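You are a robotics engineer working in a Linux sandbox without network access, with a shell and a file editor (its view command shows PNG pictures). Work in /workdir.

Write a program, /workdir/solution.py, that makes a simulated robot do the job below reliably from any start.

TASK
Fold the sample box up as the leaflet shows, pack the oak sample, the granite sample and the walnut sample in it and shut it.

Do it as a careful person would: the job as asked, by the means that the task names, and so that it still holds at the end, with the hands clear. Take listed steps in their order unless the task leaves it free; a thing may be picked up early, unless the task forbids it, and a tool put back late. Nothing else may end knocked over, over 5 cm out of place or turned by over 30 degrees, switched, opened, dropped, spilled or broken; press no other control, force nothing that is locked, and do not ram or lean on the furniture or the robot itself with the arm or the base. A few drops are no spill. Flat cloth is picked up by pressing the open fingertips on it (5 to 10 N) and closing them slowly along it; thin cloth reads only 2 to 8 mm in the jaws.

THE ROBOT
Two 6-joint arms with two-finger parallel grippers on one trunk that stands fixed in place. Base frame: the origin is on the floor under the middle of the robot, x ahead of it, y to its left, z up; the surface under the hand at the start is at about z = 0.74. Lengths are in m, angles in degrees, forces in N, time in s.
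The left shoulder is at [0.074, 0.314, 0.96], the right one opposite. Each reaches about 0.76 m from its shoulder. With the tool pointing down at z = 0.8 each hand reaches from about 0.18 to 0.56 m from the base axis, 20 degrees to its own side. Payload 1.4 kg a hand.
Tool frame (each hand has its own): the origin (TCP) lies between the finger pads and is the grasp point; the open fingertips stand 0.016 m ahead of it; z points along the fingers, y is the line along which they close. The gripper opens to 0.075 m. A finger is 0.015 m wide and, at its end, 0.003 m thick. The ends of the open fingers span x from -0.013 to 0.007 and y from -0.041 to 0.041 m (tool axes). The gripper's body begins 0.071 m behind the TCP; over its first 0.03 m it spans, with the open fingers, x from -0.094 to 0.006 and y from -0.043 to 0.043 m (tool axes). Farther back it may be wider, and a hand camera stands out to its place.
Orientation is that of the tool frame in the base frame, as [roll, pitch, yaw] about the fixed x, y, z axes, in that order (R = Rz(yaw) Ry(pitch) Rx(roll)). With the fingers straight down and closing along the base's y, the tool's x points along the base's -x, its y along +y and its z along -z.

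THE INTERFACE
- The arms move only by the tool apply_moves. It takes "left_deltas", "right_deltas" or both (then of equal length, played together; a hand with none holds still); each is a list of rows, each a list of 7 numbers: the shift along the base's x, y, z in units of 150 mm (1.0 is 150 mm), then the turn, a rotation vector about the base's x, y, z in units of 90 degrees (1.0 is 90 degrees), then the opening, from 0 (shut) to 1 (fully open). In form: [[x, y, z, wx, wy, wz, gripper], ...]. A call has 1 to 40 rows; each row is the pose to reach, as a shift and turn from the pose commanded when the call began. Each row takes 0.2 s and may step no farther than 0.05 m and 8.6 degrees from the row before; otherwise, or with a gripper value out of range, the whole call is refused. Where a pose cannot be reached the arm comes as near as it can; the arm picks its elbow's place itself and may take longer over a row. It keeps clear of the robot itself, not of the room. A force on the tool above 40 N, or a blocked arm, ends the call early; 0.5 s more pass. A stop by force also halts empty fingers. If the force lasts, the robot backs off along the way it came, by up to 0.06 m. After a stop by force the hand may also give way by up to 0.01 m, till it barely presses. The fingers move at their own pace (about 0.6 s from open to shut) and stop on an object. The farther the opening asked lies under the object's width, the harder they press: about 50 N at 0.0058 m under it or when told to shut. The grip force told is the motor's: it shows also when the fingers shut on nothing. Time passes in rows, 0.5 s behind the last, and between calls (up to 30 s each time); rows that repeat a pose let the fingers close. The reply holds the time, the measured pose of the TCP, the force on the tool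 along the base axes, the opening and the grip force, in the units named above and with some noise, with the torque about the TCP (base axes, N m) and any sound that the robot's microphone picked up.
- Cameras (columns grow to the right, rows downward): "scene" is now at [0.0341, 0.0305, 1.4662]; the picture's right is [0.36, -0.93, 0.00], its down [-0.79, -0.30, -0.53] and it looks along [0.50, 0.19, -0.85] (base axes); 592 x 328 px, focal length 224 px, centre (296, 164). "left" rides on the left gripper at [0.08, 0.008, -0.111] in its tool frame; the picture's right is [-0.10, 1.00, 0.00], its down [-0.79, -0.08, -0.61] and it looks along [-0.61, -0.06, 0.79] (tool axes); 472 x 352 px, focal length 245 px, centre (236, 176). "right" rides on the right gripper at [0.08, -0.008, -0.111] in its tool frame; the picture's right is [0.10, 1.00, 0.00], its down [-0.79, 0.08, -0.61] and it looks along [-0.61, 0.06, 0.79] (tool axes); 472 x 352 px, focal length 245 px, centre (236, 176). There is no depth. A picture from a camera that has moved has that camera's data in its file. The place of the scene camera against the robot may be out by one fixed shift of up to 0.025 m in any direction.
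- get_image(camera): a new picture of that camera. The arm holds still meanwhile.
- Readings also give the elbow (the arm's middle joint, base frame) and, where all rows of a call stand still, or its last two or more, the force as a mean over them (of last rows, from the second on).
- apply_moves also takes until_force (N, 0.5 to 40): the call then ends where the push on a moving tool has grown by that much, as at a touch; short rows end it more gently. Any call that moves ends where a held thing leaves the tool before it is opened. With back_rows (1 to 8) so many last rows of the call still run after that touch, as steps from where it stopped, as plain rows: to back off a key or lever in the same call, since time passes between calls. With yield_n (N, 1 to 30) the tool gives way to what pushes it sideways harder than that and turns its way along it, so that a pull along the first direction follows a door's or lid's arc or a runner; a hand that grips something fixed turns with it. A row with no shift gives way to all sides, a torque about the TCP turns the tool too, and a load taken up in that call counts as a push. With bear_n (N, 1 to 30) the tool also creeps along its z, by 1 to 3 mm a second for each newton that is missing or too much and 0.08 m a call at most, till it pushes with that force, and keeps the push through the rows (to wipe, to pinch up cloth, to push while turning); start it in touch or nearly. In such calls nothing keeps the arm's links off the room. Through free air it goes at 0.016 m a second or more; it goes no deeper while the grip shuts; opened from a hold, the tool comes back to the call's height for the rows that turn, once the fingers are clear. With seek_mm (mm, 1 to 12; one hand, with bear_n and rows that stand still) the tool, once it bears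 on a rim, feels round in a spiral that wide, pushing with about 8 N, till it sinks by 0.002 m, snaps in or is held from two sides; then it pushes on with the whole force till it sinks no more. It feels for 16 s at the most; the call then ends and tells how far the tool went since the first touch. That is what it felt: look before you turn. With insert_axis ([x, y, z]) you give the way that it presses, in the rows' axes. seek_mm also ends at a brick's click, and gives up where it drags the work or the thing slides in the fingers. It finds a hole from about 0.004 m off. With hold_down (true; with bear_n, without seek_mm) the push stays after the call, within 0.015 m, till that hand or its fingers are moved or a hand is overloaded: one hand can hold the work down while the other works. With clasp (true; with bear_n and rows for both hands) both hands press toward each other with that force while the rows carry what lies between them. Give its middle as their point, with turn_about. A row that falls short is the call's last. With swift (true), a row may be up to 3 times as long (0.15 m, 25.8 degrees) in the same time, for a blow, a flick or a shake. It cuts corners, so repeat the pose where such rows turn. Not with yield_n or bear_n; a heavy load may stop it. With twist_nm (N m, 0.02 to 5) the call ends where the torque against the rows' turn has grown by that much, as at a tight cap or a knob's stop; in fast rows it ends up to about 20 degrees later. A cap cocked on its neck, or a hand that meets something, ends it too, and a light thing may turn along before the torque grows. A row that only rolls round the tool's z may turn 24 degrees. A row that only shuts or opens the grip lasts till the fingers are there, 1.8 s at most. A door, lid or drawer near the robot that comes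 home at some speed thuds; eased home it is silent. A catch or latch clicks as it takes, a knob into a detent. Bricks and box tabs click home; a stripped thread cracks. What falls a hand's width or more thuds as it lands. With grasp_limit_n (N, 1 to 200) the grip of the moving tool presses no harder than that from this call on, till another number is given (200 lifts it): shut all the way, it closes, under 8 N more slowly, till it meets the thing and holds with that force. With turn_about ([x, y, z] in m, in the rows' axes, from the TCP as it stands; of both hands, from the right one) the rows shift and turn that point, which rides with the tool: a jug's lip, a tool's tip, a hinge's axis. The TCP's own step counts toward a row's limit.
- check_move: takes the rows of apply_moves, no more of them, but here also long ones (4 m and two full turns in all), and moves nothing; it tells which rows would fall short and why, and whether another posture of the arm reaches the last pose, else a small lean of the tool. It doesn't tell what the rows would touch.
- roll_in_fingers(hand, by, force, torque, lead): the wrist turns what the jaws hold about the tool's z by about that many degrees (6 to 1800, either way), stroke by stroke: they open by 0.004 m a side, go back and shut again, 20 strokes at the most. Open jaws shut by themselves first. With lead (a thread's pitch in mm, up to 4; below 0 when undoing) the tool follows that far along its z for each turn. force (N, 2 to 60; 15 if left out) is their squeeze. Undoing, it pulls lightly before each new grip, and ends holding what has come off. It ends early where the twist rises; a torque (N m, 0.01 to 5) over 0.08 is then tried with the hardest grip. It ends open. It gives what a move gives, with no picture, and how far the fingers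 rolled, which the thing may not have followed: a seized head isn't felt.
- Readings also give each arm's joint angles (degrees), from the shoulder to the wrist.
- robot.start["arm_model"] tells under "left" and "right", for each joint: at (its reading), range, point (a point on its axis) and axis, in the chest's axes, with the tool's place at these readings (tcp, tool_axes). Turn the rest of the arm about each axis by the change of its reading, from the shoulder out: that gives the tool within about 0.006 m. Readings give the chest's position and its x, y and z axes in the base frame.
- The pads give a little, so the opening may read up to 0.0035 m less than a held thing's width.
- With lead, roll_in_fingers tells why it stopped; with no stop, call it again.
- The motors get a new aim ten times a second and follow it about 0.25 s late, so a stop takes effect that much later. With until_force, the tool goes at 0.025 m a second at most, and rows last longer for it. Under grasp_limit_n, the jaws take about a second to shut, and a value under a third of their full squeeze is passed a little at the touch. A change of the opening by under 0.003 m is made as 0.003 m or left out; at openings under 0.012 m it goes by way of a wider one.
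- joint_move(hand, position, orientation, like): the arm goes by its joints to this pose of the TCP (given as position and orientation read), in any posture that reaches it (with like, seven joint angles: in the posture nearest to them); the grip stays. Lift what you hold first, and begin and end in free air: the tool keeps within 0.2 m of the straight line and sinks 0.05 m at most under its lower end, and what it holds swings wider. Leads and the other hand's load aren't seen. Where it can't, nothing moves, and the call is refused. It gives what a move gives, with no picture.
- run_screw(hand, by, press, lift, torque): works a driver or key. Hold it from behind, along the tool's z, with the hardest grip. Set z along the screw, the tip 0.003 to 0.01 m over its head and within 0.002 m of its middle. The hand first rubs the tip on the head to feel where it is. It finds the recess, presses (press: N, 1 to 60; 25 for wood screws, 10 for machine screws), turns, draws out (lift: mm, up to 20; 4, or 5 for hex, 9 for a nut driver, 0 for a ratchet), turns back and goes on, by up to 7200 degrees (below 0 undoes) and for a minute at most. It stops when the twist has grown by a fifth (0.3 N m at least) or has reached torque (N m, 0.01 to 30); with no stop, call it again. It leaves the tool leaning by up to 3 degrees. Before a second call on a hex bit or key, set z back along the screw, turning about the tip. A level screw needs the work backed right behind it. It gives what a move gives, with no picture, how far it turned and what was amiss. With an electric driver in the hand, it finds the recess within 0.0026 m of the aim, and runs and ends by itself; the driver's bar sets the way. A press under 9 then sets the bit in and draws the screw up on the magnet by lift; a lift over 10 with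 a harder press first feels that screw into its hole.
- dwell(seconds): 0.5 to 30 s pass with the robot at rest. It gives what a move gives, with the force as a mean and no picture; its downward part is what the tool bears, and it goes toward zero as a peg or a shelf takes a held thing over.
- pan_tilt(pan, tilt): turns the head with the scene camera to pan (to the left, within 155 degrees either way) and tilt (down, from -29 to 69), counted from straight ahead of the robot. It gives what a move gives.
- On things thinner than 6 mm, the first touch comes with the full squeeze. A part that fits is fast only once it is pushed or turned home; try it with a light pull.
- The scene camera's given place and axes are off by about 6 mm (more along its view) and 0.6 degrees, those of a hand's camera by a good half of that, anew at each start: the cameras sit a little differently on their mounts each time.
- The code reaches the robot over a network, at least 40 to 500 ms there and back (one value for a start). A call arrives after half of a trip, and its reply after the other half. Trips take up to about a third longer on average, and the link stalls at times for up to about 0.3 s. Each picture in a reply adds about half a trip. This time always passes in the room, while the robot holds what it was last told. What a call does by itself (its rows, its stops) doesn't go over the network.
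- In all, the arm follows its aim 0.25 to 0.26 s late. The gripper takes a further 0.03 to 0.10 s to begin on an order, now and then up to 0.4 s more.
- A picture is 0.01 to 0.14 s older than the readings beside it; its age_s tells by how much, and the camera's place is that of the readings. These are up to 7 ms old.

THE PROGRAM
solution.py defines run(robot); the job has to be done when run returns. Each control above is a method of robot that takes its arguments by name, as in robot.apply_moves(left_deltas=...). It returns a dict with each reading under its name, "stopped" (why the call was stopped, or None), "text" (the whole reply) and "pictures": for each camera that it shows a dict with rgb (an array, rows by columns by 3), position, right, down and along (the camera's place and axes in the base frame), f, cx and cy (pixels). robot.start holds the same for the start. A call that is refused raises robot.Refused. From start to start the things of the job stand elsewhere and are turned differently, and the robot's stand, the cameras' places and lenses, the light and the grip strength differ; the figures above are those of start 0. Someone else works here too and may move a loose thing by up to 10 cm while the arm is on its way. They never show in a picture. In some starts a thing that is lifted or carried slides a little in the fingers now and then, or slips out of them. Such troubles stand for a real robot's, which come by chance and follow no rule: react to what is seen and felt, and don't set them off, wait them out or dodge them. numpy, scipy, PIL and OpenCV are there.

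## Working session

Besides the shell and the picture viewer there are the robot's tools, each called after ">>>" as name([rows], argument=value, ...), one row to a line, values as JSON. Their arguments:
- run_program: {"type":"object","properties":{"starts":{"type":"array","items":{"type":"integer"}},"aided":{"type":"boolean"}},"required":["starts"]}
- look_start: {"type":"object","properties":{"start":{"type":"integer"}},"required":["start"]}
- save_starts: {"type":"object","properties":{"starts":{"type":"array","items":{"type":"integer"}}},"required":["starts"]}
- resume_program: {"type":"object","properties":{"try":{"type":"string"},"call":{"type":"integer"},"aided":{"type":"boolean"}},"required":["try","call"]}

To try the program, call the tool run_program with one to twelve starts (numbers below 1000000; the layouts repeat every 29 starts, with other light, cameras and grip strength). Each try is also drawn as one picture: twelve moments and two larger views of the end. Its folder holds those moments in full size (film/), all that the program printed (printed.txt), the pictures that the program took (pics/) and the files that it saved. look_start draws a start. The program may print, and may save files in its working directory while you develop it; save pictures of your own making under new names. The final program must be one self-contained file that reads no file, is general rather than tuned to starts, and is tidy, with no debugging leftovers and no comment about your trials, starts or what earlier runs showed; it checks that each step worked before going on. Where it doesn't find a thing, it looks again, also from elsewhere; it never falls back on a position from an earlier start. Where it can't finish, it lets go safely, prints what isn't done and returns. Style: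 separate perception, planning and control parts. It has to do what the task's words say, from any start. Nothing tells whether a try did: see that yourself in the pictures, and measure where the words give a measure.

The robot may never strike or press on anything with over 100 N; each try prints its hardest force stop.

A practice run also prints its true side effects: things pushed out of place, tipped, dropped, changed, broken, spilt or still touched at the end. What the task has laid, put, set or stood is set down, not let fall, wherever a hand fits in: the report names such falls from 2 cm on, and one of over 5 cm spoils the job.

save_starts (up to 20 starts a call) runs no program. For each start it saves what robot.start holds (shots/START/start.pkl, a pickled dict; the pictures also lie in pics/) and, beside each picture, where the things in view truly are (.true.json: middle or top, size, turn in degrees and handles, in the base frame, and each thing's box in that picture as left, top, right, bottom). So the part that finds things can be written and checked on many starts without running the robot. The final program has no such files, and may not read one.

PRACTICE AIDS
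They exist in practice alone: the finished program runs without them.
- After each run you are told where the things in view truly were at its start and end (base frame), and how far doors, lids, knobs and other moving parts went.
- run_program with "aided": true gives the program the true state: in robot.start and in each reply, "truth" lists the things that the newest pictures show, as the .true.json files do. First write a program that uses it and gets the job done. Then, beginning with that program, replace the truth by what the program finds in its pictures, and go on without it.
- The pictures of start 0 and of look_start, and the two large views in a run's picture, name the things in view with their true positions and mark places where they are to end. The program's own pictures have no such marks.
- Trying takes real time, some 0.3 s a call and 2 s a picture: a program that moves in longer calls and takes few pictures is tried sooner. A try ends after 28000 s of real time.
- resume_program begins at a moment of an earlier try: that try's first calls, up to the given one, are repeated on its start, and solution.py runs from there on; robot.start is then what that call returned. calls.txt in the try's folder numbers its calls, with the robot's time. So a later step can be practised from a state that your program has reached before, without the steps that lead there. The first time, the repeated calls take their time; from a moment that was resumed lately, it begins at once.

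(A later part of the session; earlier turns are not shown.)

```bash
cd /workdir; cat mont.py | head -30; python3 - <<'P'
import glob,os,cv2,json,numpy as np
fs=sorted(glob.glob('runs/103_start208/pics/*.png'))
fs=[f for f in fs if 740<=int(os.path.basename(f)[:3])<=812]
ims=[]
for f in fs:
    i=cv2.imread(f); i=(255*(i/255.)**0.75).astype('u1')
    i=i[::-1,::-1].copy() if 'scene' not in f else cv2.resize(i[:,60:532],(472,352))
    cv2.putText(i,os.path.basename(f)[:-4],(3,18),0,0.7,(0,255,255),2); ims.append(i)
while len(ims)%4: ims.append(ims[0]*0)
cv2.imwrite('v/a.png',np.vstack([np.hstack(ims[k:k+4]) for k in range(0,len(ims),4)]))
print([os.path.basename(f) for f in fs])
P
ls runs/103_start208/film; sed -n 326,520p prog/p4_plan.py
```

```text
import sys,cv2,numpy as np
def mont(files,out,cols,scale=1.0,label=True):
    ims=[]
    for f in files:
        im=cv2.imread(f) if isinstance(f,str) else f
        im=cv2.resize(im,None,fx=scale,fy=scale,interpolation=cv2.INTER_CUBIC if scale>=1 else cv2.INTER_AREA)
        if label and isinstance(f,str): cv2.putText(im,f[-32:],(3,14),0,0.45,(0,255,255),1)
        ims.append(im)
    h=max(i.shape[0] for i in ims);w=max(i.shape[1] for i in ims)
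    rows=(len(ims)+cols-1)//cols
    M=np.zeros((rows*h,cols*w,3),np.uint8)
    for k,i in enumerate(ims):
        M[k//cols*h:k//cols*h+i.shape[0],k%cols*w:k%cols*w+i.shape[1]]=i
    cv2.imwrite(out,M)
if __name__=='__main__':
    mont(sys.argv[4:],sys.argv[1],int(sys.argv[2]),float(sys.argv[3]))
['742_right.png', '745_right.png', '754_right.png', '757_right.png', '761_left.png', '764_left.png', '768_right.png', '775_right.png', '783_right.png', '787_left.png', '791_right.png', '794_right.png', '801_right.png', '804_right.png', '807_right.png', '810_scene.png', '812_scene.png']
00_0s.png
01_73s.png
02_179s.png
03_357s.png
04_697s.png
05_961s.png
06_1188s.png
07_1625s.png
08_1723s.png
09_1734s.png
10_1754s.png
11_1759s.png
               Stroke([lifted(lower[-1], 6), over, tips(tray_grip(there, 0), force=-2 * Z)], 15, 2),
               *leave_strokes(tray_grip(there, 0))]


# --- the ears and the front wall ---

SEAT = 12


def ear_plans(chain, box, name, top):
    """One finger sweeps the ear inward and pinches it against its side wall.

    At first the finger slides toward the crease, so that its push does not turn the box.
    """
    end, s = 1 if name[0] == 'back ear' else -1, name[1]
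    start, wall = box.angles.get(name, 0), frame(box, ('side', s))
    crease = wall @ from_axes(np.array([end * 73.2, s * 127, 1.5]) / 1000,
                              [-end * X, np.cross(-s * Y, -end * X), -s * Y])
    finger = np.sign(crease[:3, 1] @ wall[:3, 2])

    def at(angle, tilt, clear=7, share=1):
        radius = ramp(angle, [0, 70, 110], [52, 38, 42])
        along = -radius * cos(angle) - 1.5 * sin(angle)
        inward = radius * sin(angle) - 1.5 * cos(angle) - ramp(angle, [60, 95], [6, 0])
        across = cos(angle) * ramp(clear, [0, 3], [angle < 90, 1])
        drag = ramp(angle - start, [0, 20, 70, 100], [0, 1.2, 1, 0])
        force = share * 0.026 * max(angle - start + 10, 0) * (
            sin(angle) * crease[:3, 0] + across * wall[:3, 2])
        force += share * drag * (cos(angle) * crease[:3, 0] - sin(angle) * wall[:3, 2])
        T = crease @ shift(along - ramp(angle, [0, 70], [0, 7]), finger * inward)
        return tips(tilted(chain, T, tilt), max(inward + 1.5 + clear, 4), force, finger=finger)

    for tilt in (0, 4, -4, 8, -8, 12, -12, 16, 20):
        first, last = at(start - 14, tilt, share=0), at(80, tilt, 8, 0)
        back = zip(np.linspace(top - 10, 95, 6), np.linspace(0.8, 0, 6))
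        sweep = [at(a, tilt, ramp(a, [110, 140], [7, 0])) for a in np.linspace(start, top, 22)]
        yield [Stroke([lifted(first, 50), first]), Stroke(sweep, hold=4),
               Stroke([*(at(a, tilt, -1.5, share) for a, share in back), last, lifted(last, 50)])]


def front_grip(box, u, z, lean=0, pitch=22):
    """The jaws across the front wall, with the camera toward the robot."""
    return box.pose @ shift(u, 0, z) @ attitude(-90, lean, ramp(lean, [-30, 0, 20], [2, 8, pitch]))


def front_point(angles, name, radius, depth=0):
    """The place (u, z) on a panel of the front so far from its crease and under its outer face."""
    face = frame(Box(np.eye(4), dict(zip(('front', 'top', 'inner'), angles))), name)
    return 1000 * apply(face, np.array([PANELS[name].about[0] - radius, 0, depth]) / 1000)[::2]


def front_force(box, angle, normal, along=0):
    """A force on a panel of the front that stands at an angle: on its face, and toward its root."""
    return box.pose[:3, :3] @ turn(Y, angle)[:3, :3] @ [along, 0, normal]


def front_plans(box, plan):
    for pitch, aside in ((22, 12), (28, 12), (28, 20), (34, 20), (34, 28)):
        yield plan(Box(box.pose @ shift(y=aside), box.angles), pitch)


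def raise_plan(box, pitch):
    """One finger lifts the front wall by the inner wall's edge, and overbends it so that it goes
    slack. The other then backs it just under its top, while the hand leans to crease it there."""
    moment, start = 0.28, box.angles.get('front', 0)

    def on_edge(front, normal, along, out=0, depth=20, steep=-2):
        angles = front, *np.minimum(0.3 * (front - start), 9) * np.ones(2)
        T = front_grip(box, *front_point(angles, 'inner', 48 + out),
                       min(22, 90 - sum(angles) - steep), pitch)
        return tips(T @ shift(z=depth), ramp(front, [6, 40], [OPEN, 30]),
                    front_force(box, sum(angles), normal, along), finger=-1)

    def backed(front, top, foot, head, steep=3, play=0):
        """foot and head are the shares of the full moment in the wall's two creases."""
        angles = front, top, 11 * head
        lean = 90 - sum(angles) - steep
        anchor = front_point(angles, 'front', WALL - 9, CARD + play / 2)
        width = (anchor - front_point(angles, 'inner', 48)) @ [cos(lean), sin(lean)]
        force = front_force(box, front, (foot - head) * moment / 0.049)
        return tips(front_grip(box, *anchor, lean), width + play / 2, force,
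                    (foot + 4 * head) / 5 * moment * box.pose[:3, 1], 1)

    first, free = on_edge(start, 0, 0, 15), backed(44, 42, 0, 0, 6, 24)
    lift = [on_edge(a, ramp(a - start, [0, 25, 65], [0, 1.5, 2.7]),
                    ramp(a, [0, 25, 45, 65], [5.5, 5, 2.5, 2]), 0, ramp(a, [45, 84], [20, 30]))
            for a in np.linspace(start, 84, 22)]
    deeper = [on_edge(70, 1.5, 1, 0, 32, 3), on_edge(58, 0.5, 0.5, 0, 34, 8),
              on_edge(58, 0.5, 1, 0, 61, 8)]
    bend = [backed(*state) for state in
            ((70, 10, 1, 0.6, 7, 8), (88, 13, 1.1, 1, 5, 2), (88, 26, 1, 1), (82, 38, 0.8, 1),
             (68, 54, 0.5, 1), (54, 70, 0.2, 1), (40, 86, 0, 1, 2))]
    return [Stroke([lifted(first, 70), first, on_edge(start, 0, 0), lift[0]], 15, 2),
            Stroke(lift + deeper, 8), Stroke(bend, 10, 4),
            Stroke([backed(42, 62, 0, 0.4), backed(44, 42, 0, 0, 6, 6), free], 10),
            Stroke([lifted(free, 80)])]


def roll_plan(box, pitch):
    """One finger pushes the creased inner wall over into the tray, and the jaws close the fold.

    The front wall has to stand upright against the ears, no more and no less, by the time the
    inner wall comes down on them. The outer finger keeps it there.
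    """
    def on_face(front, top, inner, radius, push, press, lean, gap=0, out=0):
        angles = front, max(top, box.angles['top']), max(inner, box.angles['inner'])
        u, z = front_point(angles, 'inner', radius, -out)
        T = front_grip(box, u, z, lean, pitch) @ shift(-7, -ramp(lean, [0, 20], [0, 3]))
        width = min((u + 78.5 + gap) / cos(lean) - ramp(lean, [0, 20], [0, 3]), 60)
        return tips(T, width, front_force(box, 90, push, press), finger=1)

    def behind(front, radius, depth, push):
        T = front_grip(box, *front_point((front, 0, 0), 'front', radius), 22, pitch)
        return tips(T @ shift(z=depth), OPEN, front_force(box, front, push), finger=-1)

    start = min(box.angles['front'], 42)
    if start > 32 and box.angles['top'] + box.angles['inner'] < 80:
        first = on_face(42, 42, 0, 32, 0, 0, 22, 150, 25)
        upright = [on_face(*state) for state in (
            (42, 42, 0, 32, 0, 0, 22, 150), (58, 46, 2, 32, 1.8, 0.4, 20, 100),
            (73, 53, 4, 32, 2.6, 1.3, 20, 60), (85, 61, 6, 33, 3, 2.4, 20, 24))]
        level = [on_face(87, 68, 8, 34, 2.4, 3.8, 18, 12), on_face(88, 78, 10, 35, 1.3, 6, 14, 3)]
    else:
        upright = [behind(*state) for state in
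                   ((start, WALL, 8, 0), (60, WALL, 10, 2), (75, 40, 0, 3.5), (88, 40, 0, 5))]
        first = Aim(pose(-0.012 * box.pose[:3, 0]) @ upright[0].T, OPEN)
        level = [on_face(88, 0, 0, 36, 5, 0, 12, 0, 6), on_face(89, 68, 0, 36, 2, 4, 10)]
    down = [on_face(89, 88, 13, 36, 0.5, 8, 10), on_face(90, 96, 22, 37, 0.3, 9, 6),
            on_face(90, 96, 40, 38, 1, 8, 3),
            tips(front_grip(box, -63, SEAT), 31, front_force(box, 90, 1.2, 6))]
    shut = [tips(front_grip(box, -73.1, SEAT), w, front_force(box, 90, 1, 3)) for w in (11, 0)]
    return [Stroke([lifted(first, 50), first]), Stroke(upright, 8, exact=True),
            Stroke(level, 6, exact=True), Stroke(down, 6, exact=True), Stroke(shut, 3, 4),
            *seat_strokes(box)]


def seat_strokes(box):
    """Leans inward with the rolled wall in the jaws, which shears its tabs into their slots."""
    def leaning(lean, share=1):
        aim = tips(front_grip(box, -68.6, SEAT, -lean), 9 + 25 * sin(lean), -(10 + 0.8 * lean) * Z,
                   min(lean / 6, 1) * box.pose[:3, 1], 1)
        return loaded(aim._replace(width=0), share)

    back = [leaning(7 + 8 * share, share) for share in np.linspace(1, 0, 8)]
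    return [Stroke([leaning(lean) for lean in np.linspace(0, 15, 11)], 3, 4), Stroke(back, 3),
            *leave_strokes(back[-1].T @ shift(z=TIP), 44)]


def require_rolled(box):
    if box.angles['front'] < 80:
        raise Trouble('the front wall has sprung open')


def seat_plans(box):
    require_rolled(box)
    yield take_strokes(front_grip(box, -73.1, SEAT), 50) + seat_strokes(box)


def click_plans(box):
    """Presses on the top of the rolled wall, so that its tabs go home."""
    require_rolled(box)
    T = box.pose @ shift(-72, 0, 54) @ attitude(-30)
    yield [Stroke([tips(up(T, 40)), tips(T)], 12),
           *(Stroke([tips(T, force=-press * Z)], hold=3, firm=True) for press in (8, 16, 24, 32)),
           Stroke([tips(T), tips(up(T, 40))])]


# --- packing ---

FEEL = 10
SEARCH_POINTS = [np.array([x, y, TABLE]) for x in (0.6, 0.45, 0.3)
                 for y in (0.15, 0.35, -0.05, -0.25, -0.45)]


def at_hand(point):
    """Whether a point is near enough to a shoulder to be looked at closely."""
    return np.hypot(point[0] - 0.06, abs(point[1]) - 0.3) < 0.74


def sample_views(chain, point, asides):
    """Views in which a point lies well clear of the fingers, as steep as they can be."""
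    for slant, aside in itertools.product((20, 28, 34, 40, 46, 52, 57), asides):
        camera = (pose(point) @ turn(Z, chain.bearing(pose(point)) + aside)
                  @ shift(-300 * sin(slant) / cos(slant), 0, 300) @ attitude(pitch=slant - 16))
        yield [Stroke([Aim(camera @ pose(-CAMERA), 0)])]


def fouls(box, T, lowest):
    """Whether the gripper's body or the camera would touch the box or come too near the table."""
    middle, rays = T @ shift(z=-120), 1.05 * (BULK + [0, 0, 0.12])
    return (depths(inverse(middle) @ frames(box), rays).min() < 1
            or apply(T, BULK)[:, 2].min() < TABLE + lowest / 1000)


def hovering(chain, aim, height):
```

View /workdir/v/a.png

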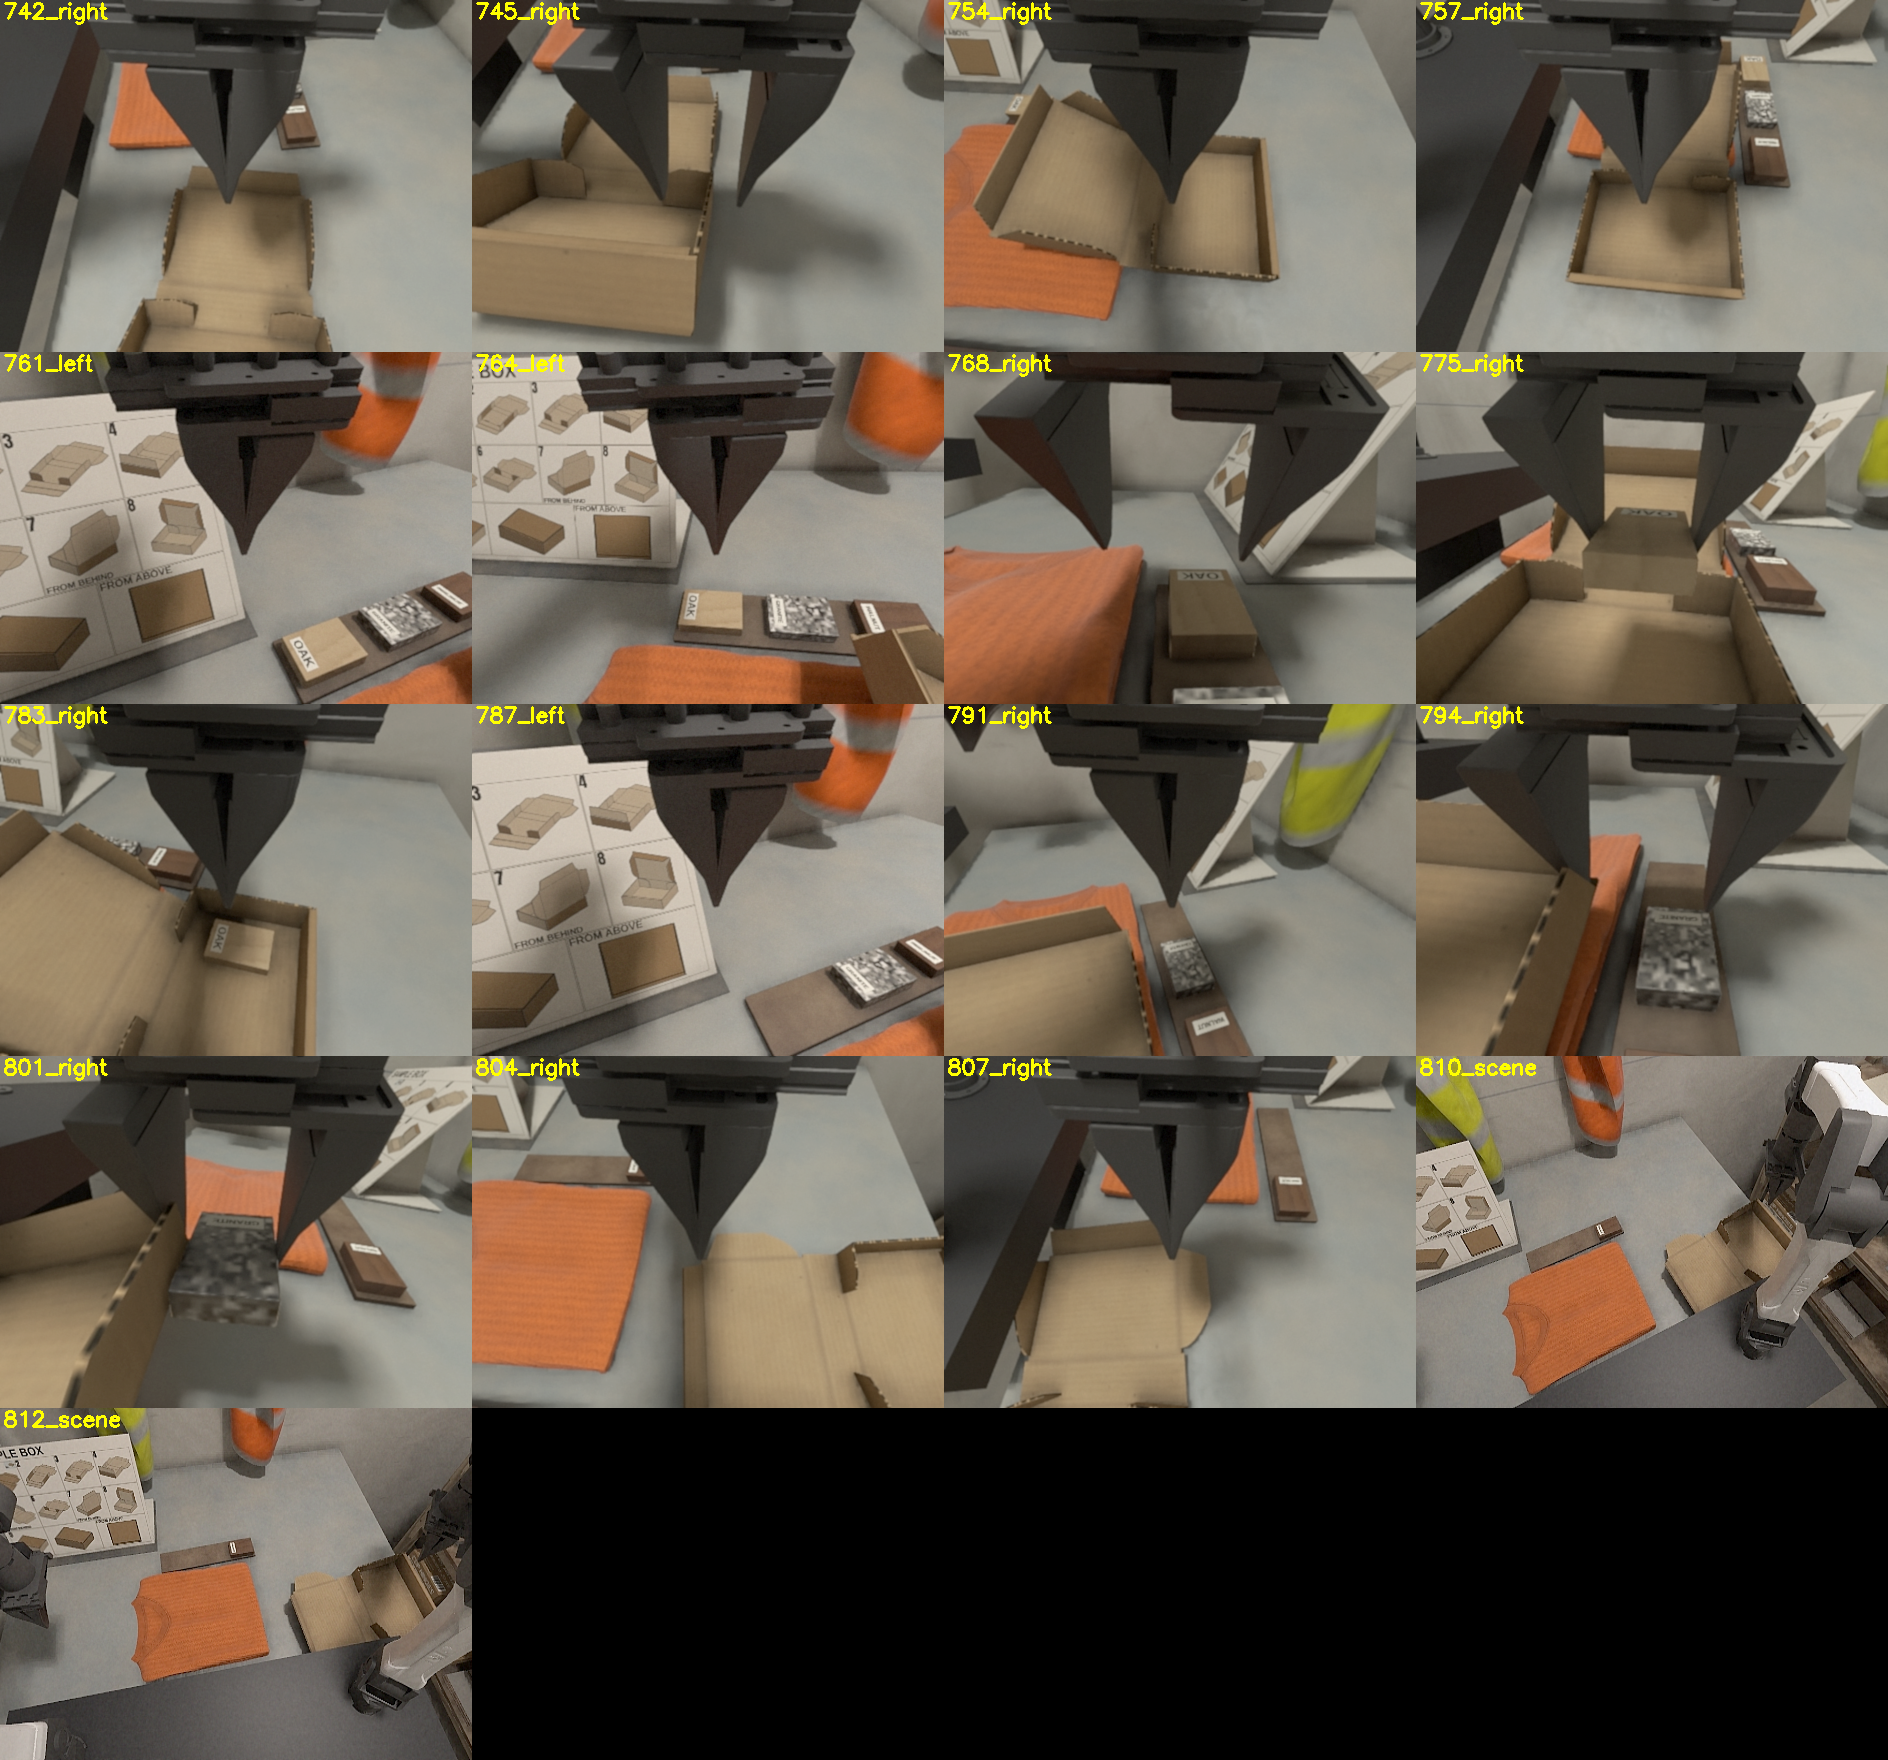

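```bash
cd /workdir; sed -n 505,653p prog/p4_plan.py; sed -n 1,196p prog/p4_plan.py
```

```text
def sample_views(chain, point, asides):
    """Views in which a point lies well clear of the fingers, as steep as they can be."""
    for slant, aside in itertools.product((20, 28, 34, 40, 46, 52, 57), asides):
        camera = (pose(point) @ turn(Z, chain.bearing(pose(point)) + aside)
                  @ shift(-300 * sin(slant) / cos(slant), 0, 300) @ attitude(pitch=slant - 16))
        yield [Stroke([Aim(camera @ pose(-CAMERA), 0)])]


def fouls(box, T, lowest):
    """Whether the gripper's body or the camera would touch the box or come too near the table."""
    middle, rays = T @ shift(z=-120), 1.05 * (BULK + [0, 0, 0.12])
    return (depths(inverse(middle) @ frames(box), rays).min() < 1
            or apply(T, BULK)[:, 2].min() < TABLE + lowest / 1000)


def hovering(chain, aim, height):
    return Aim(pose(height / 3000 * chain.inward(aim.T)) @ up(aim.T, height), aim.width)


def pick_plans(chain, box, sample, most=9):
    """Takes a sample across its width, in ways that are no more awkward than most.

    The open fingers first feel for what it lies on. Far out, the hand is turned toward the
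    shoulder: it comes down by the sample's end, slides along its near side, and the jaws square it.
    """
    def awkward(way):
        (skew, short), pitch, lean = way
        return (skew / 16) ** 2 + (short / 16) ** 2 + (pitch / 20 - 1) ** 2 + (lean / 6) ** 2

    walled = (np.abs(inverse(box.pose) @ sample)[:2, 3] < [0.08, 0.1]).all()
    high, low = (100, 70) if walled else (60, 28)
    off = wrap(2 * (chain.bearing(sample) - heading(sample[:, 0]))) / 2
    foot, side = pose(sample[:3, 3]) @ turn(Z, chain.bearing(sample) - off), np.sign(off)
    skews = [*itertools.product((0, 8, 15), (0, 10, 20)), (22, 5), (22, 12), (30, 6)]
    ways = itertools.product(skews, (0, 10, 20, 27, 34, 40, 45, 48), (0, 5, 10))
    for (skew, short), pitch, lean in sorted((w for w in ways if awkward(w) <= most), key=awkward):
        def jaws(width, along=0, across=0):
            height = 2 + 25 * sin(lean) + 7 * sin(pitch)
            return tips(foot @ shift(along - short, side * across, height)
                        @ attitude(side * skew, side * lean, pitch), width)

        shut, way_in = jaws(0), [jaws(min(66 + skew, OPEN))] * 2
        if skew > 20:
            back, snug = 48 - short - 37.5 * sin(skew), 37.5 * cos(skew) - 6 * sin(skew) - 25
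            way_in = [jaws(OPEN, -back, -5), jaws(OPEN, -back, snug), jaws(OPEN, 0, snug)]
        if chain.spans(shut.T) and not fouls(box, shut.T, 34 if skew < 20 else 22):
            yield [Stroke([hovering(chain, way_in[0], high), lifted(way_in[0], low)]),
                   Stroke([lifted(way_in[0], -FEEL)], 8, 2),
                   Stroke([*way_in, *way_in[-1:] * 2, shut], 6, 3),
                   Stroke([lifted(shut, low - 13), hovering(chain, shut, high)], 12)]


def draw_plans(chain, sample):
    """Draws a sample that lies too far out a little toward the shoulder.

    The fingertips hook over its far edge, or else press on it as far out as they can.
    """
    inward = chain.inward(sample) / 1000
    top = apply(sample, np.array([16 * np.sign(inward @ sample[:3, 0]), 0, SAMPLE_SIZE[2]]) / 1000)
    for beyond, lean in itertools.product((36, 28, 18, 8), (42, 48, 53, 57)):
        first, last = (pointing(top + (by - beyond) * inward, chain.bearing(sample), lean)
                       for by in (0, 24))
        yield [Stroke([hovering(chain, tips(first), 60), tips(up(first, 18))]),
               Stroke([tips(first), tips(first, force=-4 * Z)], 6, 2),
               Stroke([tips(last, force=3 * unit(inward) - 4 * Z)], 4, 3),
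               Stroke([tips(last), hovering(chain, tips(last), 60)], 12)]


def held_pose(plan, sample):
    """Where a sample lies in the tool frame once the jaws have squared it."""
    T = plan[2].aims[-1].T
    foot, normal = apply(inverse(T), sample[:3, 3]) * [1, 0, 1], unit(T[2, :3] * [1, 0, 1])
    return from_axes(foot, [np.cross(Y, normal), Y, normal])


def put_plans(chain, box, held, packed):
    """Sets a sample on the tray's floor beside those that are packed, or else on one of them.

    These are given in the box frame. If the hand has to be pitched otherwise than it was, the
    sample turns in the loosened jaws.
    """
    def taken(v):
        return any(abs(1000 * other[1, 3] - v) < 44 for other in packed)

    def awkward(way):
        v, u, _, change, lean = way
        return 30 * slots[v] + v / 19 + (u / 15) ** 2 + (change / 12) ** 2 + (lean / 6) ** 2

    slots = {v: taken(v) for v in (-57, 0, 57)}
    ways = itertools.product(slots, (-12, 0, 12, 24), (0, 180), (0, 8, -8, 16, -16, -24),
                             (0, 5, -5, 10, -10))
    for v, u, yaw, change, lean in sorted(ways, key=awkward):
        T = (box.pose @ shift(u, v, CARD + SAMPLE_SIZE[2] * slots[v]) @ turn(Z, yaw)
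             @ turn(Y, -change) @ turn(X, lean) @ inverse(held))
        down, free = Aim(T, 0), Aim(T, 58)
        if chain.spans(T) and not fouls(box, T, 12):
            yield [Stroke([hovering(chain, down, 100), lifted(down, 70), lifted(down, 20)], 12),
                   Stroke([down, Aim(T, 0, -5 * Z)], 5, 2, 20), Stroke([down, free], hold=4),
                   Stroke([lifted(free, 62), hovering(chain, free, 100)], 15)]


def in_tray(box, sample):
    """Whether a sample lies in the tray, clear of where the lid's flaps will go."""
    points = 1000 * apply(inverse(box.pose) @ sample, SAMPLE_CORNERS)
    return (points > [-64, -94, -10]).all() and (points < [80, 94, 48]).all()


# --- shutting: the two hands' plans have their strokes side by side ---

AJAR = 68


def lid_plans(box):
    """The left fingertips push the lid over, and down once the tuck flap is in."""
    def on_lid(back, lid, push, clear=3):
        face, total = frame(bent(box, {'back': back, 'lid': lid}), 'lid'), back + lid
        point = apply(face, np.array([ramp(total, [40, 110], [245, 225]), 0, -clear]) / 1000)
        lean = ramp(total, [40, 90, 160], [70, 65, last])
        T = pointing(point, heading(box.pose[:, 0]) - 180 + aside, lean)
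        return tips(T, 0, push * face[:3, 2])

    back, lid = min(box.angles['back'], 82), min(box.angles.get('lid', 0), AJAR - 10)
    for aside, last in itertools.product((12, 20, 4, 28), (42, 48)):
        first = on_lid(back, lid, 0, 22)
        behind = [Aim(first.T @ shift(z=-by), 0) for by in (70, 50)]
        upright = [on_lid(a, max(lid, (a - back) / 4), (a - back) / 30)
                   for a in np.linspace(back, 82, 10)]
        over = [on_lid(ramp(a, [50, AJAR], [82, 88]), a, ramp(a, [50, AJAR], [1.4, 2.5]))
                for a in np.linspace(max(lid, 13), AJAR, 12)]
        yield [Stroke([lifted(behind[0], 30), behind[1], first]), Stroke(upright + over),
               Stroke([]), Stroke([on_lid(88, AJAR, push) for push in (2.5, 3, 4.5, 5)]),
               Stroke([on_lid(90, a, 8) for a in (72, 75, 78, 81)]), Stroke([]),
               Stroke([*(on_lid(90, a, 10) for a in (84, 87, 90)), on_lid(90, 90, 14)]),
               Stroke([on_lid(90, 90, 0), on_lid(90, 90, 0, 40)])]


def tuck_plans(box):
    """The right fingertips keep the box from sliding, then push the tuck flap in over the wall."""
    def at(u, z, lean, push=0):
        T = box.pose @ shift(u, 0, z) @ attitude(-90, lean)
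        return tips(T, 0, push * (box.pose[:3, 0] + 0.4 * Z))

    stop = at(-82, 42, 35)
    yield [Stroke([Aim(up(stop.T @ shift(z=-30), 40), 0), Aim(stop.T @ shift(z=-12), 0), stop]),
           Stroke([]), Stroke([at(-108, 45, 35), at(-108, 56, 14)]),
           Stroke([at(u, 56, 14, ramp(u, [-94, -84, -66], [0, 4, 6]))
                   for u in (-98, -92, -86, -82, -78, -74, -71, -68, -65)]),
           Stroke([]), Stroke([at(-80, 58, 14), at(-105, 75, 20)]), Stroke([]), Stroke([])]

# ---------------------------------------------------------------------------------------------
# Planning: each planner yields plans, best first. A plan is a list of strokes that begins and
# ends in free air. An aim tells the tool's pose, its opening and the load that it is to exert.
# ---------------------------------------------------------------------------------------------

NOTHING = np.zeros(3)
HARDEST = 200
Aim = namedtuple('Aim', 'T width force torque', defaults=(NOTHING, NOTHING))
Stroke = namedtuple('Stroke', 'aims step hold squeeze exact firm',
                    defaults=(25, 1, HARDEST, False, False))
ramp = np.interp


def attitude(yaw=0, lean=0, pitch=0):
    """The hand pointing down: lean rolls it about its x, pitch points it away from its camera."""
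    return turn(Z, yaw) @ turn(X, lean) @ turn(Y, -pitch) @ DOWN


def pointing(point, bearing, lean):
    """The hand at a point, leaning so that it points along a bearing, its camera to the side."""
    return pose(point) @ turn(Z, bearing) @ turn(Y, -lean) @ attitude(90)


def tilted(chain, T, deg, about=None):
    """A pose tilted about a point so that the hand comes nearer to the shoulder."""
    about = T[:3, 3] if about is None else about
    return turn(np.cross(Z, chain.inward(T)), deg, 1000 * about) @ T


def tips(T, width=0, force=NOTHING, torque=NOTHING, finger=0):
    """The aim that puts the middle of the fingertips at T, or the inner face of one finger."""
    tool = T @ shift(0, -finger * width / 2, -TIP)
    return Aim(tool, width, force, torque + np.cross(T[:3, 3] - tool[:3, 3], force))


def lifted(aim, height):
    return Aim(up(aim.T, height), aim.width)


def loaded(aim, share):
    return aim._replace(force=share * aim.force, torque=share * aim.torque)


def moved(plan, T):
    return [stroke._replace(aims=[aim._replace(T=T @ aim.T) for aim in stroke.aims])
            for stroke in plan]


def within_reach(chain, q, plan):
    """The harder a plan presses, the farther it has to keep the joints from their stops."""
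    aims = [aim for stroke in plan for aim in stroke.aims]
    room = np.radians(3 + 0.2 * max(np.linalg.norm(aim.force) for aim in aims))
    return chain.follows([aim.T for aim in aims], q, room)


def tip_height(aim):
    return 1000 * (apply(aim.T, [0, 0, TIP / 1000])[2] - TABLE)


def aloft(chain, q, aim, height):
    """An aim above the given one with the fingertips at least so high over the table."""
    T = up(aim.T, max(0, height - tip_height(aim)))
    for pull, tilt in ((0, 0), (20, 0), (40, 0), (60, 10), (90, 15), (120, 25), (160, 30)):
        over = tilted(chain, pose(pull / 1000 * chain.inward(T)) @ T, tilt)
        if chain.follows([over], q):
            return Aim(over, aim.width)
    return Aim(aim.T, aim.width)


# --- looking ---

PARK = {'left': pose([0.26, 0.3, 1.0]) @ attitude(),
        'right': pose([0.27, -0.46, 1.0]) @ attitude(-37)}
CAMERA = np.array([0.08, 0, -0.111])
HEAD_VIEWS = [(-25, 55), (-10, 60), (-40, 50), (-25, 66), (0, 50)]
# Tool poses for calibration, from the point looked at: x, y, z, yaw, lean and pitch.
CALIBRATION_VIEWS = {
    'right': [(-60, 0, 260, 0, 0, -8), (-60, 0, 130, 0, 0, 0), (-30, -130, 100, 0, 55, 25),
              (-60, -50, 100, -40, -10, 10), (0, 40, 140, -85, 0, 0), (0, 60, 250, -80, 0, -5),
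              (-20, 110, 110, 0, -50, 30), (60, -30, 130, 30, 10, 30), (20, 0, 150, 10, 25, 5),
              (0, -60, 140, 85, 0, 0), (-20, -70, 250, 75, 0, -5)],
    'left': [(-60, 180, 220, -60, 0, 10), (-40, 130, 140, -60, 0, 25), (-60, 100, 110, -90, 0, 30),
             (-60, 100, 100, -140, 35, 0), (0, 140, 130, -100, 20, 35), (40, 130, 110, -50, 0, 45),
             (-100, 80, 120, -20, -30, 15), (-100, 60, 100, 0, -35, 10),
             (20, 130, 110, 30, -45, 0)]}


def calibration_views(chain, point, view):
    T = pose(point) @ shift(*view[:3]) @ attitude(*view[3:])
    for pull in (0, 0.03, 0.06, 0.09):
        yield [Stroke([Aim(pose(pull * chain.inward(T)) @ T, OPEN)])]


def survey_views(chain, point, bearing, height=370):
    """Views of a point from high up, looking along a bearing or against it, the jaws shut."""
    for tilt, aside in itertools.product((0, 8, 16, 24, 32), (0, 20, -20)):
        own, yaws = chain.bearing(pose(point)), (bearing + aside, bearing + aside + 180)
        for yaw in sorted(yaws, key=lambda a: abs(wrap(a - own))):
            camera = (pose(point) @ turn(Z, yaw) @ shift(-0.4 * height, 0, height)
                      @ attitude(pitch=-8))
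            yield [Stroke([Aim(tilted(chain, camera @ pose(-CAMERA), tilt, point), 0)])]


# --- folding a flap that hangs on a panel on the table ---

class Pinch:
    """Folds a flap by closing the jaws across its crease.

    One finger is the anchor: it presses the panel on the table. The other catches the flap's edge
    and drives it up and over, while the hand leans so that the edge does not have to slide. At
    last the driving fingertip bears on the flap's face, as far from the crease as it can.
    """
    MOST_LEAN = 32

    def __init__(self, name, start, wanted, dip=0):
        panel = PANELS[name]
        self.name, self.dip, self.flat = name, dip, start < 9
        self.start = 0 if self.flat else start
        self.outward = np.cross(Z, panel.axis)
        self.width = max((np.array(panel.outline) - panel.about[:2]) @ self.outward[:2])
        self.anchor = min(70 - 3 * self.flat - self.width * cos(self.start), 67)
        self.top = next((a for a in np.arange(self.start, wanted) if self.barred(a)), wanted)

    def edge(self, angle, inset=0):
        """Where the flap's edge, or a point inside it, lies from the anchor's tip."""
        along = self.width - inset
        return np.array([self.anchor + along * cos(angle) + 1.5 * sin(angle),
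                         along * sin(angle) - 1.5 - 1.5 * cos(angle)])

    def sticking_lean(self, angle):
        edge, depth = self.edge(min(angle, 125)), max(self.edge(self.start)[1], 0)
        return heading(edge) - np.degrees(np.arcsin(depth / np.linalg.norm(edge))) - self.dip

    def lean(self, angle):
        bearing = min(heading(self.edge(max(angle, 120), 8)), self.MOST_LEAN)
        least = ramp(angle, [0, 30, max(70, self.start), 120], [-10, 0, 0, bearing])
        return np.clip(self.sticking_lean(angle), least, bearing)

    def barred(self, angle):
        """Whether the edge would jam on the driving finger, or the flap would lift the anchor."""
        lean = self.lean(angle)
        jams = self.sticking_lean(angle) > self.MOST_LEAN + 2 and angle - lean < 45
        return jams or self.flat and angle >= 50 or angle > 132 and self.anchor < 0.9 * self.width

    def gap(self, angle):
        lean = self.lean(angle)
        points = self.edge(angle, np.linspace(0, self.width, 200)).T - [0, 2.5 * sin(lean)]
        between = points @ [-sin(lean), cos(lean)] >= 0
        between[0] = True
        return (points @ [cos(lean), sin(lean)])[between].max()

    def plans(self, box, middle, flip):
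        """middle is the place along the crease; flip tells on which side the camera is."""
        panel = PANELS[self.name]
        for side, pitch, along in itertools.product((flip, -flip), (0, 10, 20, 30), (0, -20, -40)):
            at = np.array(panel.about) * [1, 1, 0] + (middle + along) * np.abs(panel.axis)
            crease = box.pose @ pose(at / 1000, np.c_[panel.axis, self.outward, Z])
            yield self.plan(crease, side, pitch)

    def plan(self, crease, flip, pitch):
        def jaws(lean, width, press=0, push=0, torque=0, height=0):
            T = (crease @ shift(0, -self.anchor - 2.5, 3 + height) @ turn(X, lean)
                 @ attitude(90 - 90 * flip, 0, pitch) @ shift(-7 * np.sign(pitch), 2.5 * flip))
            return tips(T, width, -press * Z - push * crease[:3, 1], torque * crease[:3, 0], -flip)

        def at(angle, lead, share=1, torque=0):
            lean, gap = self.lean(angle), self.gap(angle)
            press, push = ramp(lean, [20, 32], [26, 23]), ramp(lean, [20, 32], [5, 3])
            width = gap - min(lead, 2.5) * (angle > 100)
            aim = jaws(lean, width, share * press, share * push, torque)
            return aim._replace(width=np.clip(gap - lead, 0, OPEN))

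        first, last, torque = self.lean(self.start), self.lean(self.top / 2), -0.3 * self.flat
        count = min(int((self.top - self.start) / 4.5) + 2, 22)
        angles = np.linspace(self.start, self.top, count)[1:]
        early = [a for a in angles if a - self.lean(a) < 62]
        late = angles[len(early):]
        fold = [at(a, 12, torque=ramp(a, [0, 15, 70], [0, 0.2, 0])) for a in early]
        fold += [at(a, ramp(a, [late[0], late[0] + 25], [12, 2.5]),
                    torque=-0.3 * max(sin(a - 90 - self.lean(a)), 0)) for a in late]
        back = [at(a, 0, share) for a, share in
                zip(np.linspace(self.top, self.top / 2, 8)[1:], np.linspace(0.9, 0.4, 7))]
        landing = [jaws(first, OPEN, press) for press in (0, 2, 4, 5, 6, 9, 14, 20)]
        pressing = jaws(first, OPEN, 26, torque=torque)
        catch = [pressing._replace(width=70), pressing._replace(width=65),
                 at(self.start, 12, torque=torque)]
        return [Stroke([jaws(first, OPEN, height=55), jaws(first, OPEN, height=8), *landing,
                        pressing], 12),
                Stroke(catch, hold=4, squeeze=18 if self.flat else 12),
                Stroke([*fold, *fold[-1:] * 3, *back, jaws(last, OPEN, 8), jaws(last, OPEN),
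                        jaws(last, OPEN, height=55)], squeeze=20)]


# --- holding and moving the box ---

# The stages of a tug: how far it goes on, its force and the force with which the shirt is braced.
```

```bash
cd /workdir; cat prog/p1_geo.py | sed -n 1,294p
```

```text
"""Fold the sample box as its leaflet shows, pack the three samples in it and shut it.

Poses are 4 x 4 matrices in metres. Numbers written out are in millimetres, degrees and newtons.
The file has five parts: models, perception, planning, control and the job.
"""
import contextlib
import copy
import itertools
import re
from collections import namedtuple

import cv2
import numpy as np
from scipy.ndimage import map_coordinates
from scipy.optimize import least_squares
from scipy.spatial.transform import Rotation

X, Y, Z = np.eye(3)
TABLE = 0.74


class Trouble(Exception):
    """A step cannot be done."""


# ---------------------------------------------------------------------------------------------
# Models: poses, the box, the samples, the hand and the arm
# ---------------------------------------------------------------------------------------------

def unit(v):
    return np.asarray(v, float) / np.linalg.norm(v)


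def sin(deg):
    return np.sin(np.radians(deg))


def cos(deg):
    return np.cos(np.radians(deg))


def wrap(deg):
    return (deg + 180) % 360 - 180


def heading(v):
    return np.degrees(np.arctan2(v[1], v[0]))


def spin(vector):
    return cv2.Rodrigues(np.asarray(vector, float))[0]


def unspin(R):
    return Rotation.from_matrix(R[:3, :3]).as_rotvec()


def pose(p=(0, 0, 0), R=np.eye(3)):
    T = np.eye(4)
    T[:3, :3], T[:3, 3] = R, p
    return T


def from_axes(p, axes):
    return pose(p, Rotation.from_matrix(np.array(axes).T).as_matrix())


def shift(x=0, y=0, z=0):
    return pose(np.array([x, y, z]) / 1000)


def turn(axis, deg, about=(0, 0, 0)):
    R, centre = spin(unit(axis) * np.radians(deg)), np.array(about) / 1000
    return pose(centre - R @ centre, R)


def nudge(x):
    """A small change of pose: three shifts and three turns."""
    return pose(np.asarray(x[:3]) / 1000, spin(np.radians(x[3:])))


def offset(T):
    return np.r_[T[:3, 3] * 1000, np.degrees(unspin(T))]


def inverse(T):
    return pose(-T[:3, :3].T @ T[:3, 3], T[:3, :3].T)


def apply(T, points):
    return np.asarray(points) @ T[:3, :3].T + T[:3, 3]


def blend(A, B, s):
    R = spin(s * unspin(B[:3, :3] @ A[:3, :3].T)) @ A[:3, :3]
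    return pose(A[:3, 3] + s * (B[:3, 3] - A[:3, 3]), R)


def apart(A, B):
    """Distance and angle between two poses."""
    angle = np.degrees(np.linalg.norm(unspin(A[:3, :3] @ B[:3, :3].T)))
    return 1000 * np.linalg.norm(A[:3, 3] - B[:3, 3]), angle


def up(T, height):
    return shift(z=height) @ T


def on_table(x, y, yaw=0, z=TABLE):
    return pose([x, y, z]) @ turn(Z, yaw)


# The box frame lies on the table under the middle of the floor: x from the front wall to the
# back wall, y toward side +1. Outlines are those of the flat blank. The floor and the back wall
# both turn about the crease between them, so that either of the two may lie on the table.
Panel = namedtuple('Panel', 'parent about axis outline')
Box = namedtuple('Box', 'pose angles')
CARD = 3
WALL = 49
BACK_CREASE = (76.5, 0, 1.5)


def make_panels():
    def mirrored(*half):
        return list(half) + [(x, -y) for x, y in half[::-1]]

    panels = {
        'floor': Panel(None, BACK_CREASE, Y, mirrored((-76.5, 101.5), (76.5, 101.5))),
        'front': Panel('floor', (-76.5, 0, 1.5), Y, mirrored((-125.6, 101), (-76.5, 101))),
        'top': Panel('front', (-125.6, 0, 1.5), Y, mirrored((-132.4, 98.5), (-125.6, 98.5))),
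        'inner': Panel('top', (-132.4, 0, 1.5), Y, mirrored((-180.3, 96), (-132.4, 98.5))),
        'back': Panel(None, BACK_CREASE, -Y, mirrored((76.5, 100.5), (125.4, 100.5))),
        'lid': Panel('back', (125.4, 0, 1.5), -Y, mirrored((125.4, 97), (269.5, 97))),
        'tuck': Panel('lid', (269.5, 0, 1.5), -Y, mirrored((269.5, 91), (310, 79.5)))}
    for s in (1, -1):
        def sided(*points):
            return [(x, s * y) for x, y in points][::s]

        panels['side', s] = Panel('floor', (0, s * 101.5, 1.5), s * X, sided(
            (-73.2, 150.5), (73.2, 150.5), (73.2, 101.5), (-73.2, 101.5)))
        panels['front ear', s] = Panel(('side', s), (-73.2, 0, 1.5), Y, sided(
            (-133, 103), (-133, 139.5), (-114, 148.7), (-73.2, 148.7), (-73.2, 103)))
        panels['back ear', s] = Panel(('side', s), (73.2, 0, 1.5), -Y, sided(
            (73.2, 148), (111, 148), (130, 138.5), (130, 103), (73.2, 103)))
        panels['wing', s] = Panel('lid', (0, s * 97, 1.5), s * X, sided(
            (131, 97), (137, 111), (149, 123), (173, 137.3), (246, 137.3), (263, 97)))
    return panels


def lineage(name):
    return [] if name is None else [name] + lineage(PANELS[name].parent)


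PANELS = make_panels()
NAMES = list(PANELS)
MOVES_WITH = np.array([[hinge in lineage(name) for hinge in NAMES] for name in NAMES])
OUTLINES = [np.c_[p.outline, [CARD / 2] * len(p.outline)] / 1000 for p in PANELS.values()]


def bent(box, angles):
    return Box(box.pose, {**box.angles, **angles})


def frames(box):
    """For each panel, the pose that takes its points from the flat blank to where they are."""
    out = {None: box.pose}
    for name, p in PANELS.items():
        out[name] = out[p.parent] @ turn(p.axis, box.angles.get(name, 0), p.about)
    return np.array([out[name] for name in NAMES])


def frame(box, name):
    return frames(box)[NAMES.index(name)]


def corners(box):
    return [apply(T, outline) for T, outline in zip(frames(box), OUTLINES)]


# A sample's frame lies under its middle, with x along its length.
Sample = namedtuple('Sample', 'pose score')
MATERIAL = {'oak': 'wood', 'granite': 'stone', 'walnut': 'wood'}
SAMPLE_SIZE = np.array([75, 50, 19])
SAMPLE_CORNERS = SAMPLE_SIZE / 1000 * list(itertools.product((-0.5, 0.5), (-0.5, 0.5), (0, 1)))
BOARD = 9

DOWN = pose(R=np.diag([-1., 1, -1]))
TIP = 16
OPEN = 75
FINGER_ENDS = np.array([[5.4, 39.2, TIP], [5.4, -39.2, TIP]]) / 1000
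# Outer corners of the camera and of the gripper's body, in the tool frame.
BULK = np.array([(x, s * y, z) for s in (1, -1) for x, y, z in
                 ((97, 29, -98), (111, 29, -116), (12, 55, -71), (-94, 55, -71))]) / 1000
# The room that a sample in the jaws may take up.
LOAD = np.array(list(itertools.product((-42, 52), (-25, 25), (-25, 40)))) / 1000


def hand_hulls(T, width):
    """Convex pieces that cover the fingers and the gripper's body."""
    slices = [(TIP, -5, 3), (0, -20, 6), (-52, -66, 22), (-72, -84, 22)]
    parts = [[(x, s * (width / 2 + y), z) for z, back, thick in piece for x in (7, back)
              for y in (0, thick)] for s in (1, -1) for piece in (slices[:2], slices[1:])]
    parts.append(list(itertools.product((-94, 12), (-62, 62), (-69, -100))))
    return [apply(T, np.array(part) / 1000) for part in parts]


def link_hulls(T, joints):
    """Convex pieces that cover the links and the hand's camera."""
    cube = np.array(list(itertools.product((-0.04, 0.04), repeat=3)))
    ends = [*joints[1:5], apply(T, [-0.044, 0, -0.1]), apply(T, [0.07, 0, -0.13])]
    return [np.r_[a + cube, b + cube] for a, b in zip(ends, ends[1:])]


JOINTS = [0, 1, 3, 4, 5, 6]


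class Chain:
    """Kinematics of one arm, in the base frame; joint angles are in radians."""

    def __init__(self, model, chest):
        self.at = np.radians(model['at'])[JOINTS]
        self.range = np.radians(model['range'])[JOINTS]
        self.point = apply(chest, np.array(model['point'])[JOINTS])
        self.axis = np.array([chest[:3, :3] @ unit(a) for a in np.array(model['axis'])[JOINTS]])
        self.tool = chest @ from_axes(model['tcp'], model['tool_axes'])

    def corrected(self, x):
        """The same arm with offsets x[:6] in its joints and x[6:12] in its stand."""
        stand = pose(self.point[0]) @ nudge(x[6:12]) @ pose(-self.point[0])
        chain = copy.copy(self)
        chain.at = self.at - np.radians(x[:6])
        chain.point = apply(stand, self.point)
        chain.axis = self.axis @ stand[:3, :3].T
        chain.tool = stand @ self.tool
        return chain

    def forward(self, q):
        """The tool's pose, its Jacobian and the places of the joints."""
        R, t, points, axes = np.eye(3), np.zeros(3), np.empty((6, 3)), np.empty((6, 3))
        for i in range(6):
            points[i], axes[i] = R @ self.point[i] + t, R @ self.axis[i]
            Ri = spin(self.axis[i] * (q[i] - self.at[i]))
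            t, R = t + R @ (self.point[i] - Ri @ self.point[i]), R @ Ri
        T = pose(t, R) @ self.tool
        return T, np.r_[np.cross(axes, T[:3, 3] - points).T, axes.T], points

    def solve(self, T, q, room=0.0):
        """Joint angles near q for a pose, so far from their stops, and whether they reach it."""
        weight, limits = np.array([1, 1, 1, 0.2, 0.2, 0.2]), self.range + [room, -room]
        for _ in range(40):
            q = np.clip(q, *limits.T)
            now, J, _ = self.forward(q)
            miss = weight * np.r_[T[:3, 3] - now[:3, 3], unspin(T[:3, :3] @ now[:3, :3].T)]
            if np.linalg.norm(miss) < 1e-4:
                break
            J = weight[:, None] * J
            step = np.linalg.solve(J.T @ J + 1e-4 * np.eye(6), J.T @ miss)
            q = q + step * 0.35 / max(np.abs(step).max(), 0.35)
        return np.clip(q, *limits.T), np.linalg.norm(miss) < 0.002

    def search(self, T, q, room=0.0):
        """As solve, but also from other postures."""
        facing = heading(T[:3, 3] - 0.2 * T[:3, 2] - self.point[0])
        postures = ([20, 80, 70, 90, 0], [50, 60, 10, 90, 0], [20, 100, 40, 50, -60],
                    [20, 100, 40, 130, 60])
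        for seed in [q] + [np.radians([facing, *rest]) for rest in postures]:
            q, reached = self.solve(T, seed, room)
            if reached:
                break
        return q, reached

    def bearing(self, T):
        return heading(T[:3, 3] - self.point[0])

    def inward(self, T):
        """The level direction from a pose to the shoulder."""
        return unit((self.point[0] - T[:3, 3]) * [1, 1, 0])

    def spans(self, T):
        """A quick test of whether the wrist is near enough to the shoulder."""
        wrist = apply(T, [-0.044, 0, -0.24]) - self.point[0]
        return np.hypot(np.hypot(*wrist[:2]) - 0.02, wrist[2] - 0.041) < 0.506

    def follows(self, poses, q, room=0.05):
        """Whether the arm can go through these poses without changing its posture."""
        if not all(self.spans(T) for T in poses):
            return False
        q, reached = self.search(poses[0], q, room)
        for T in poses[1:]:
            if reached:
                q, reached = self.solve(T, q, room)
        return reached
```

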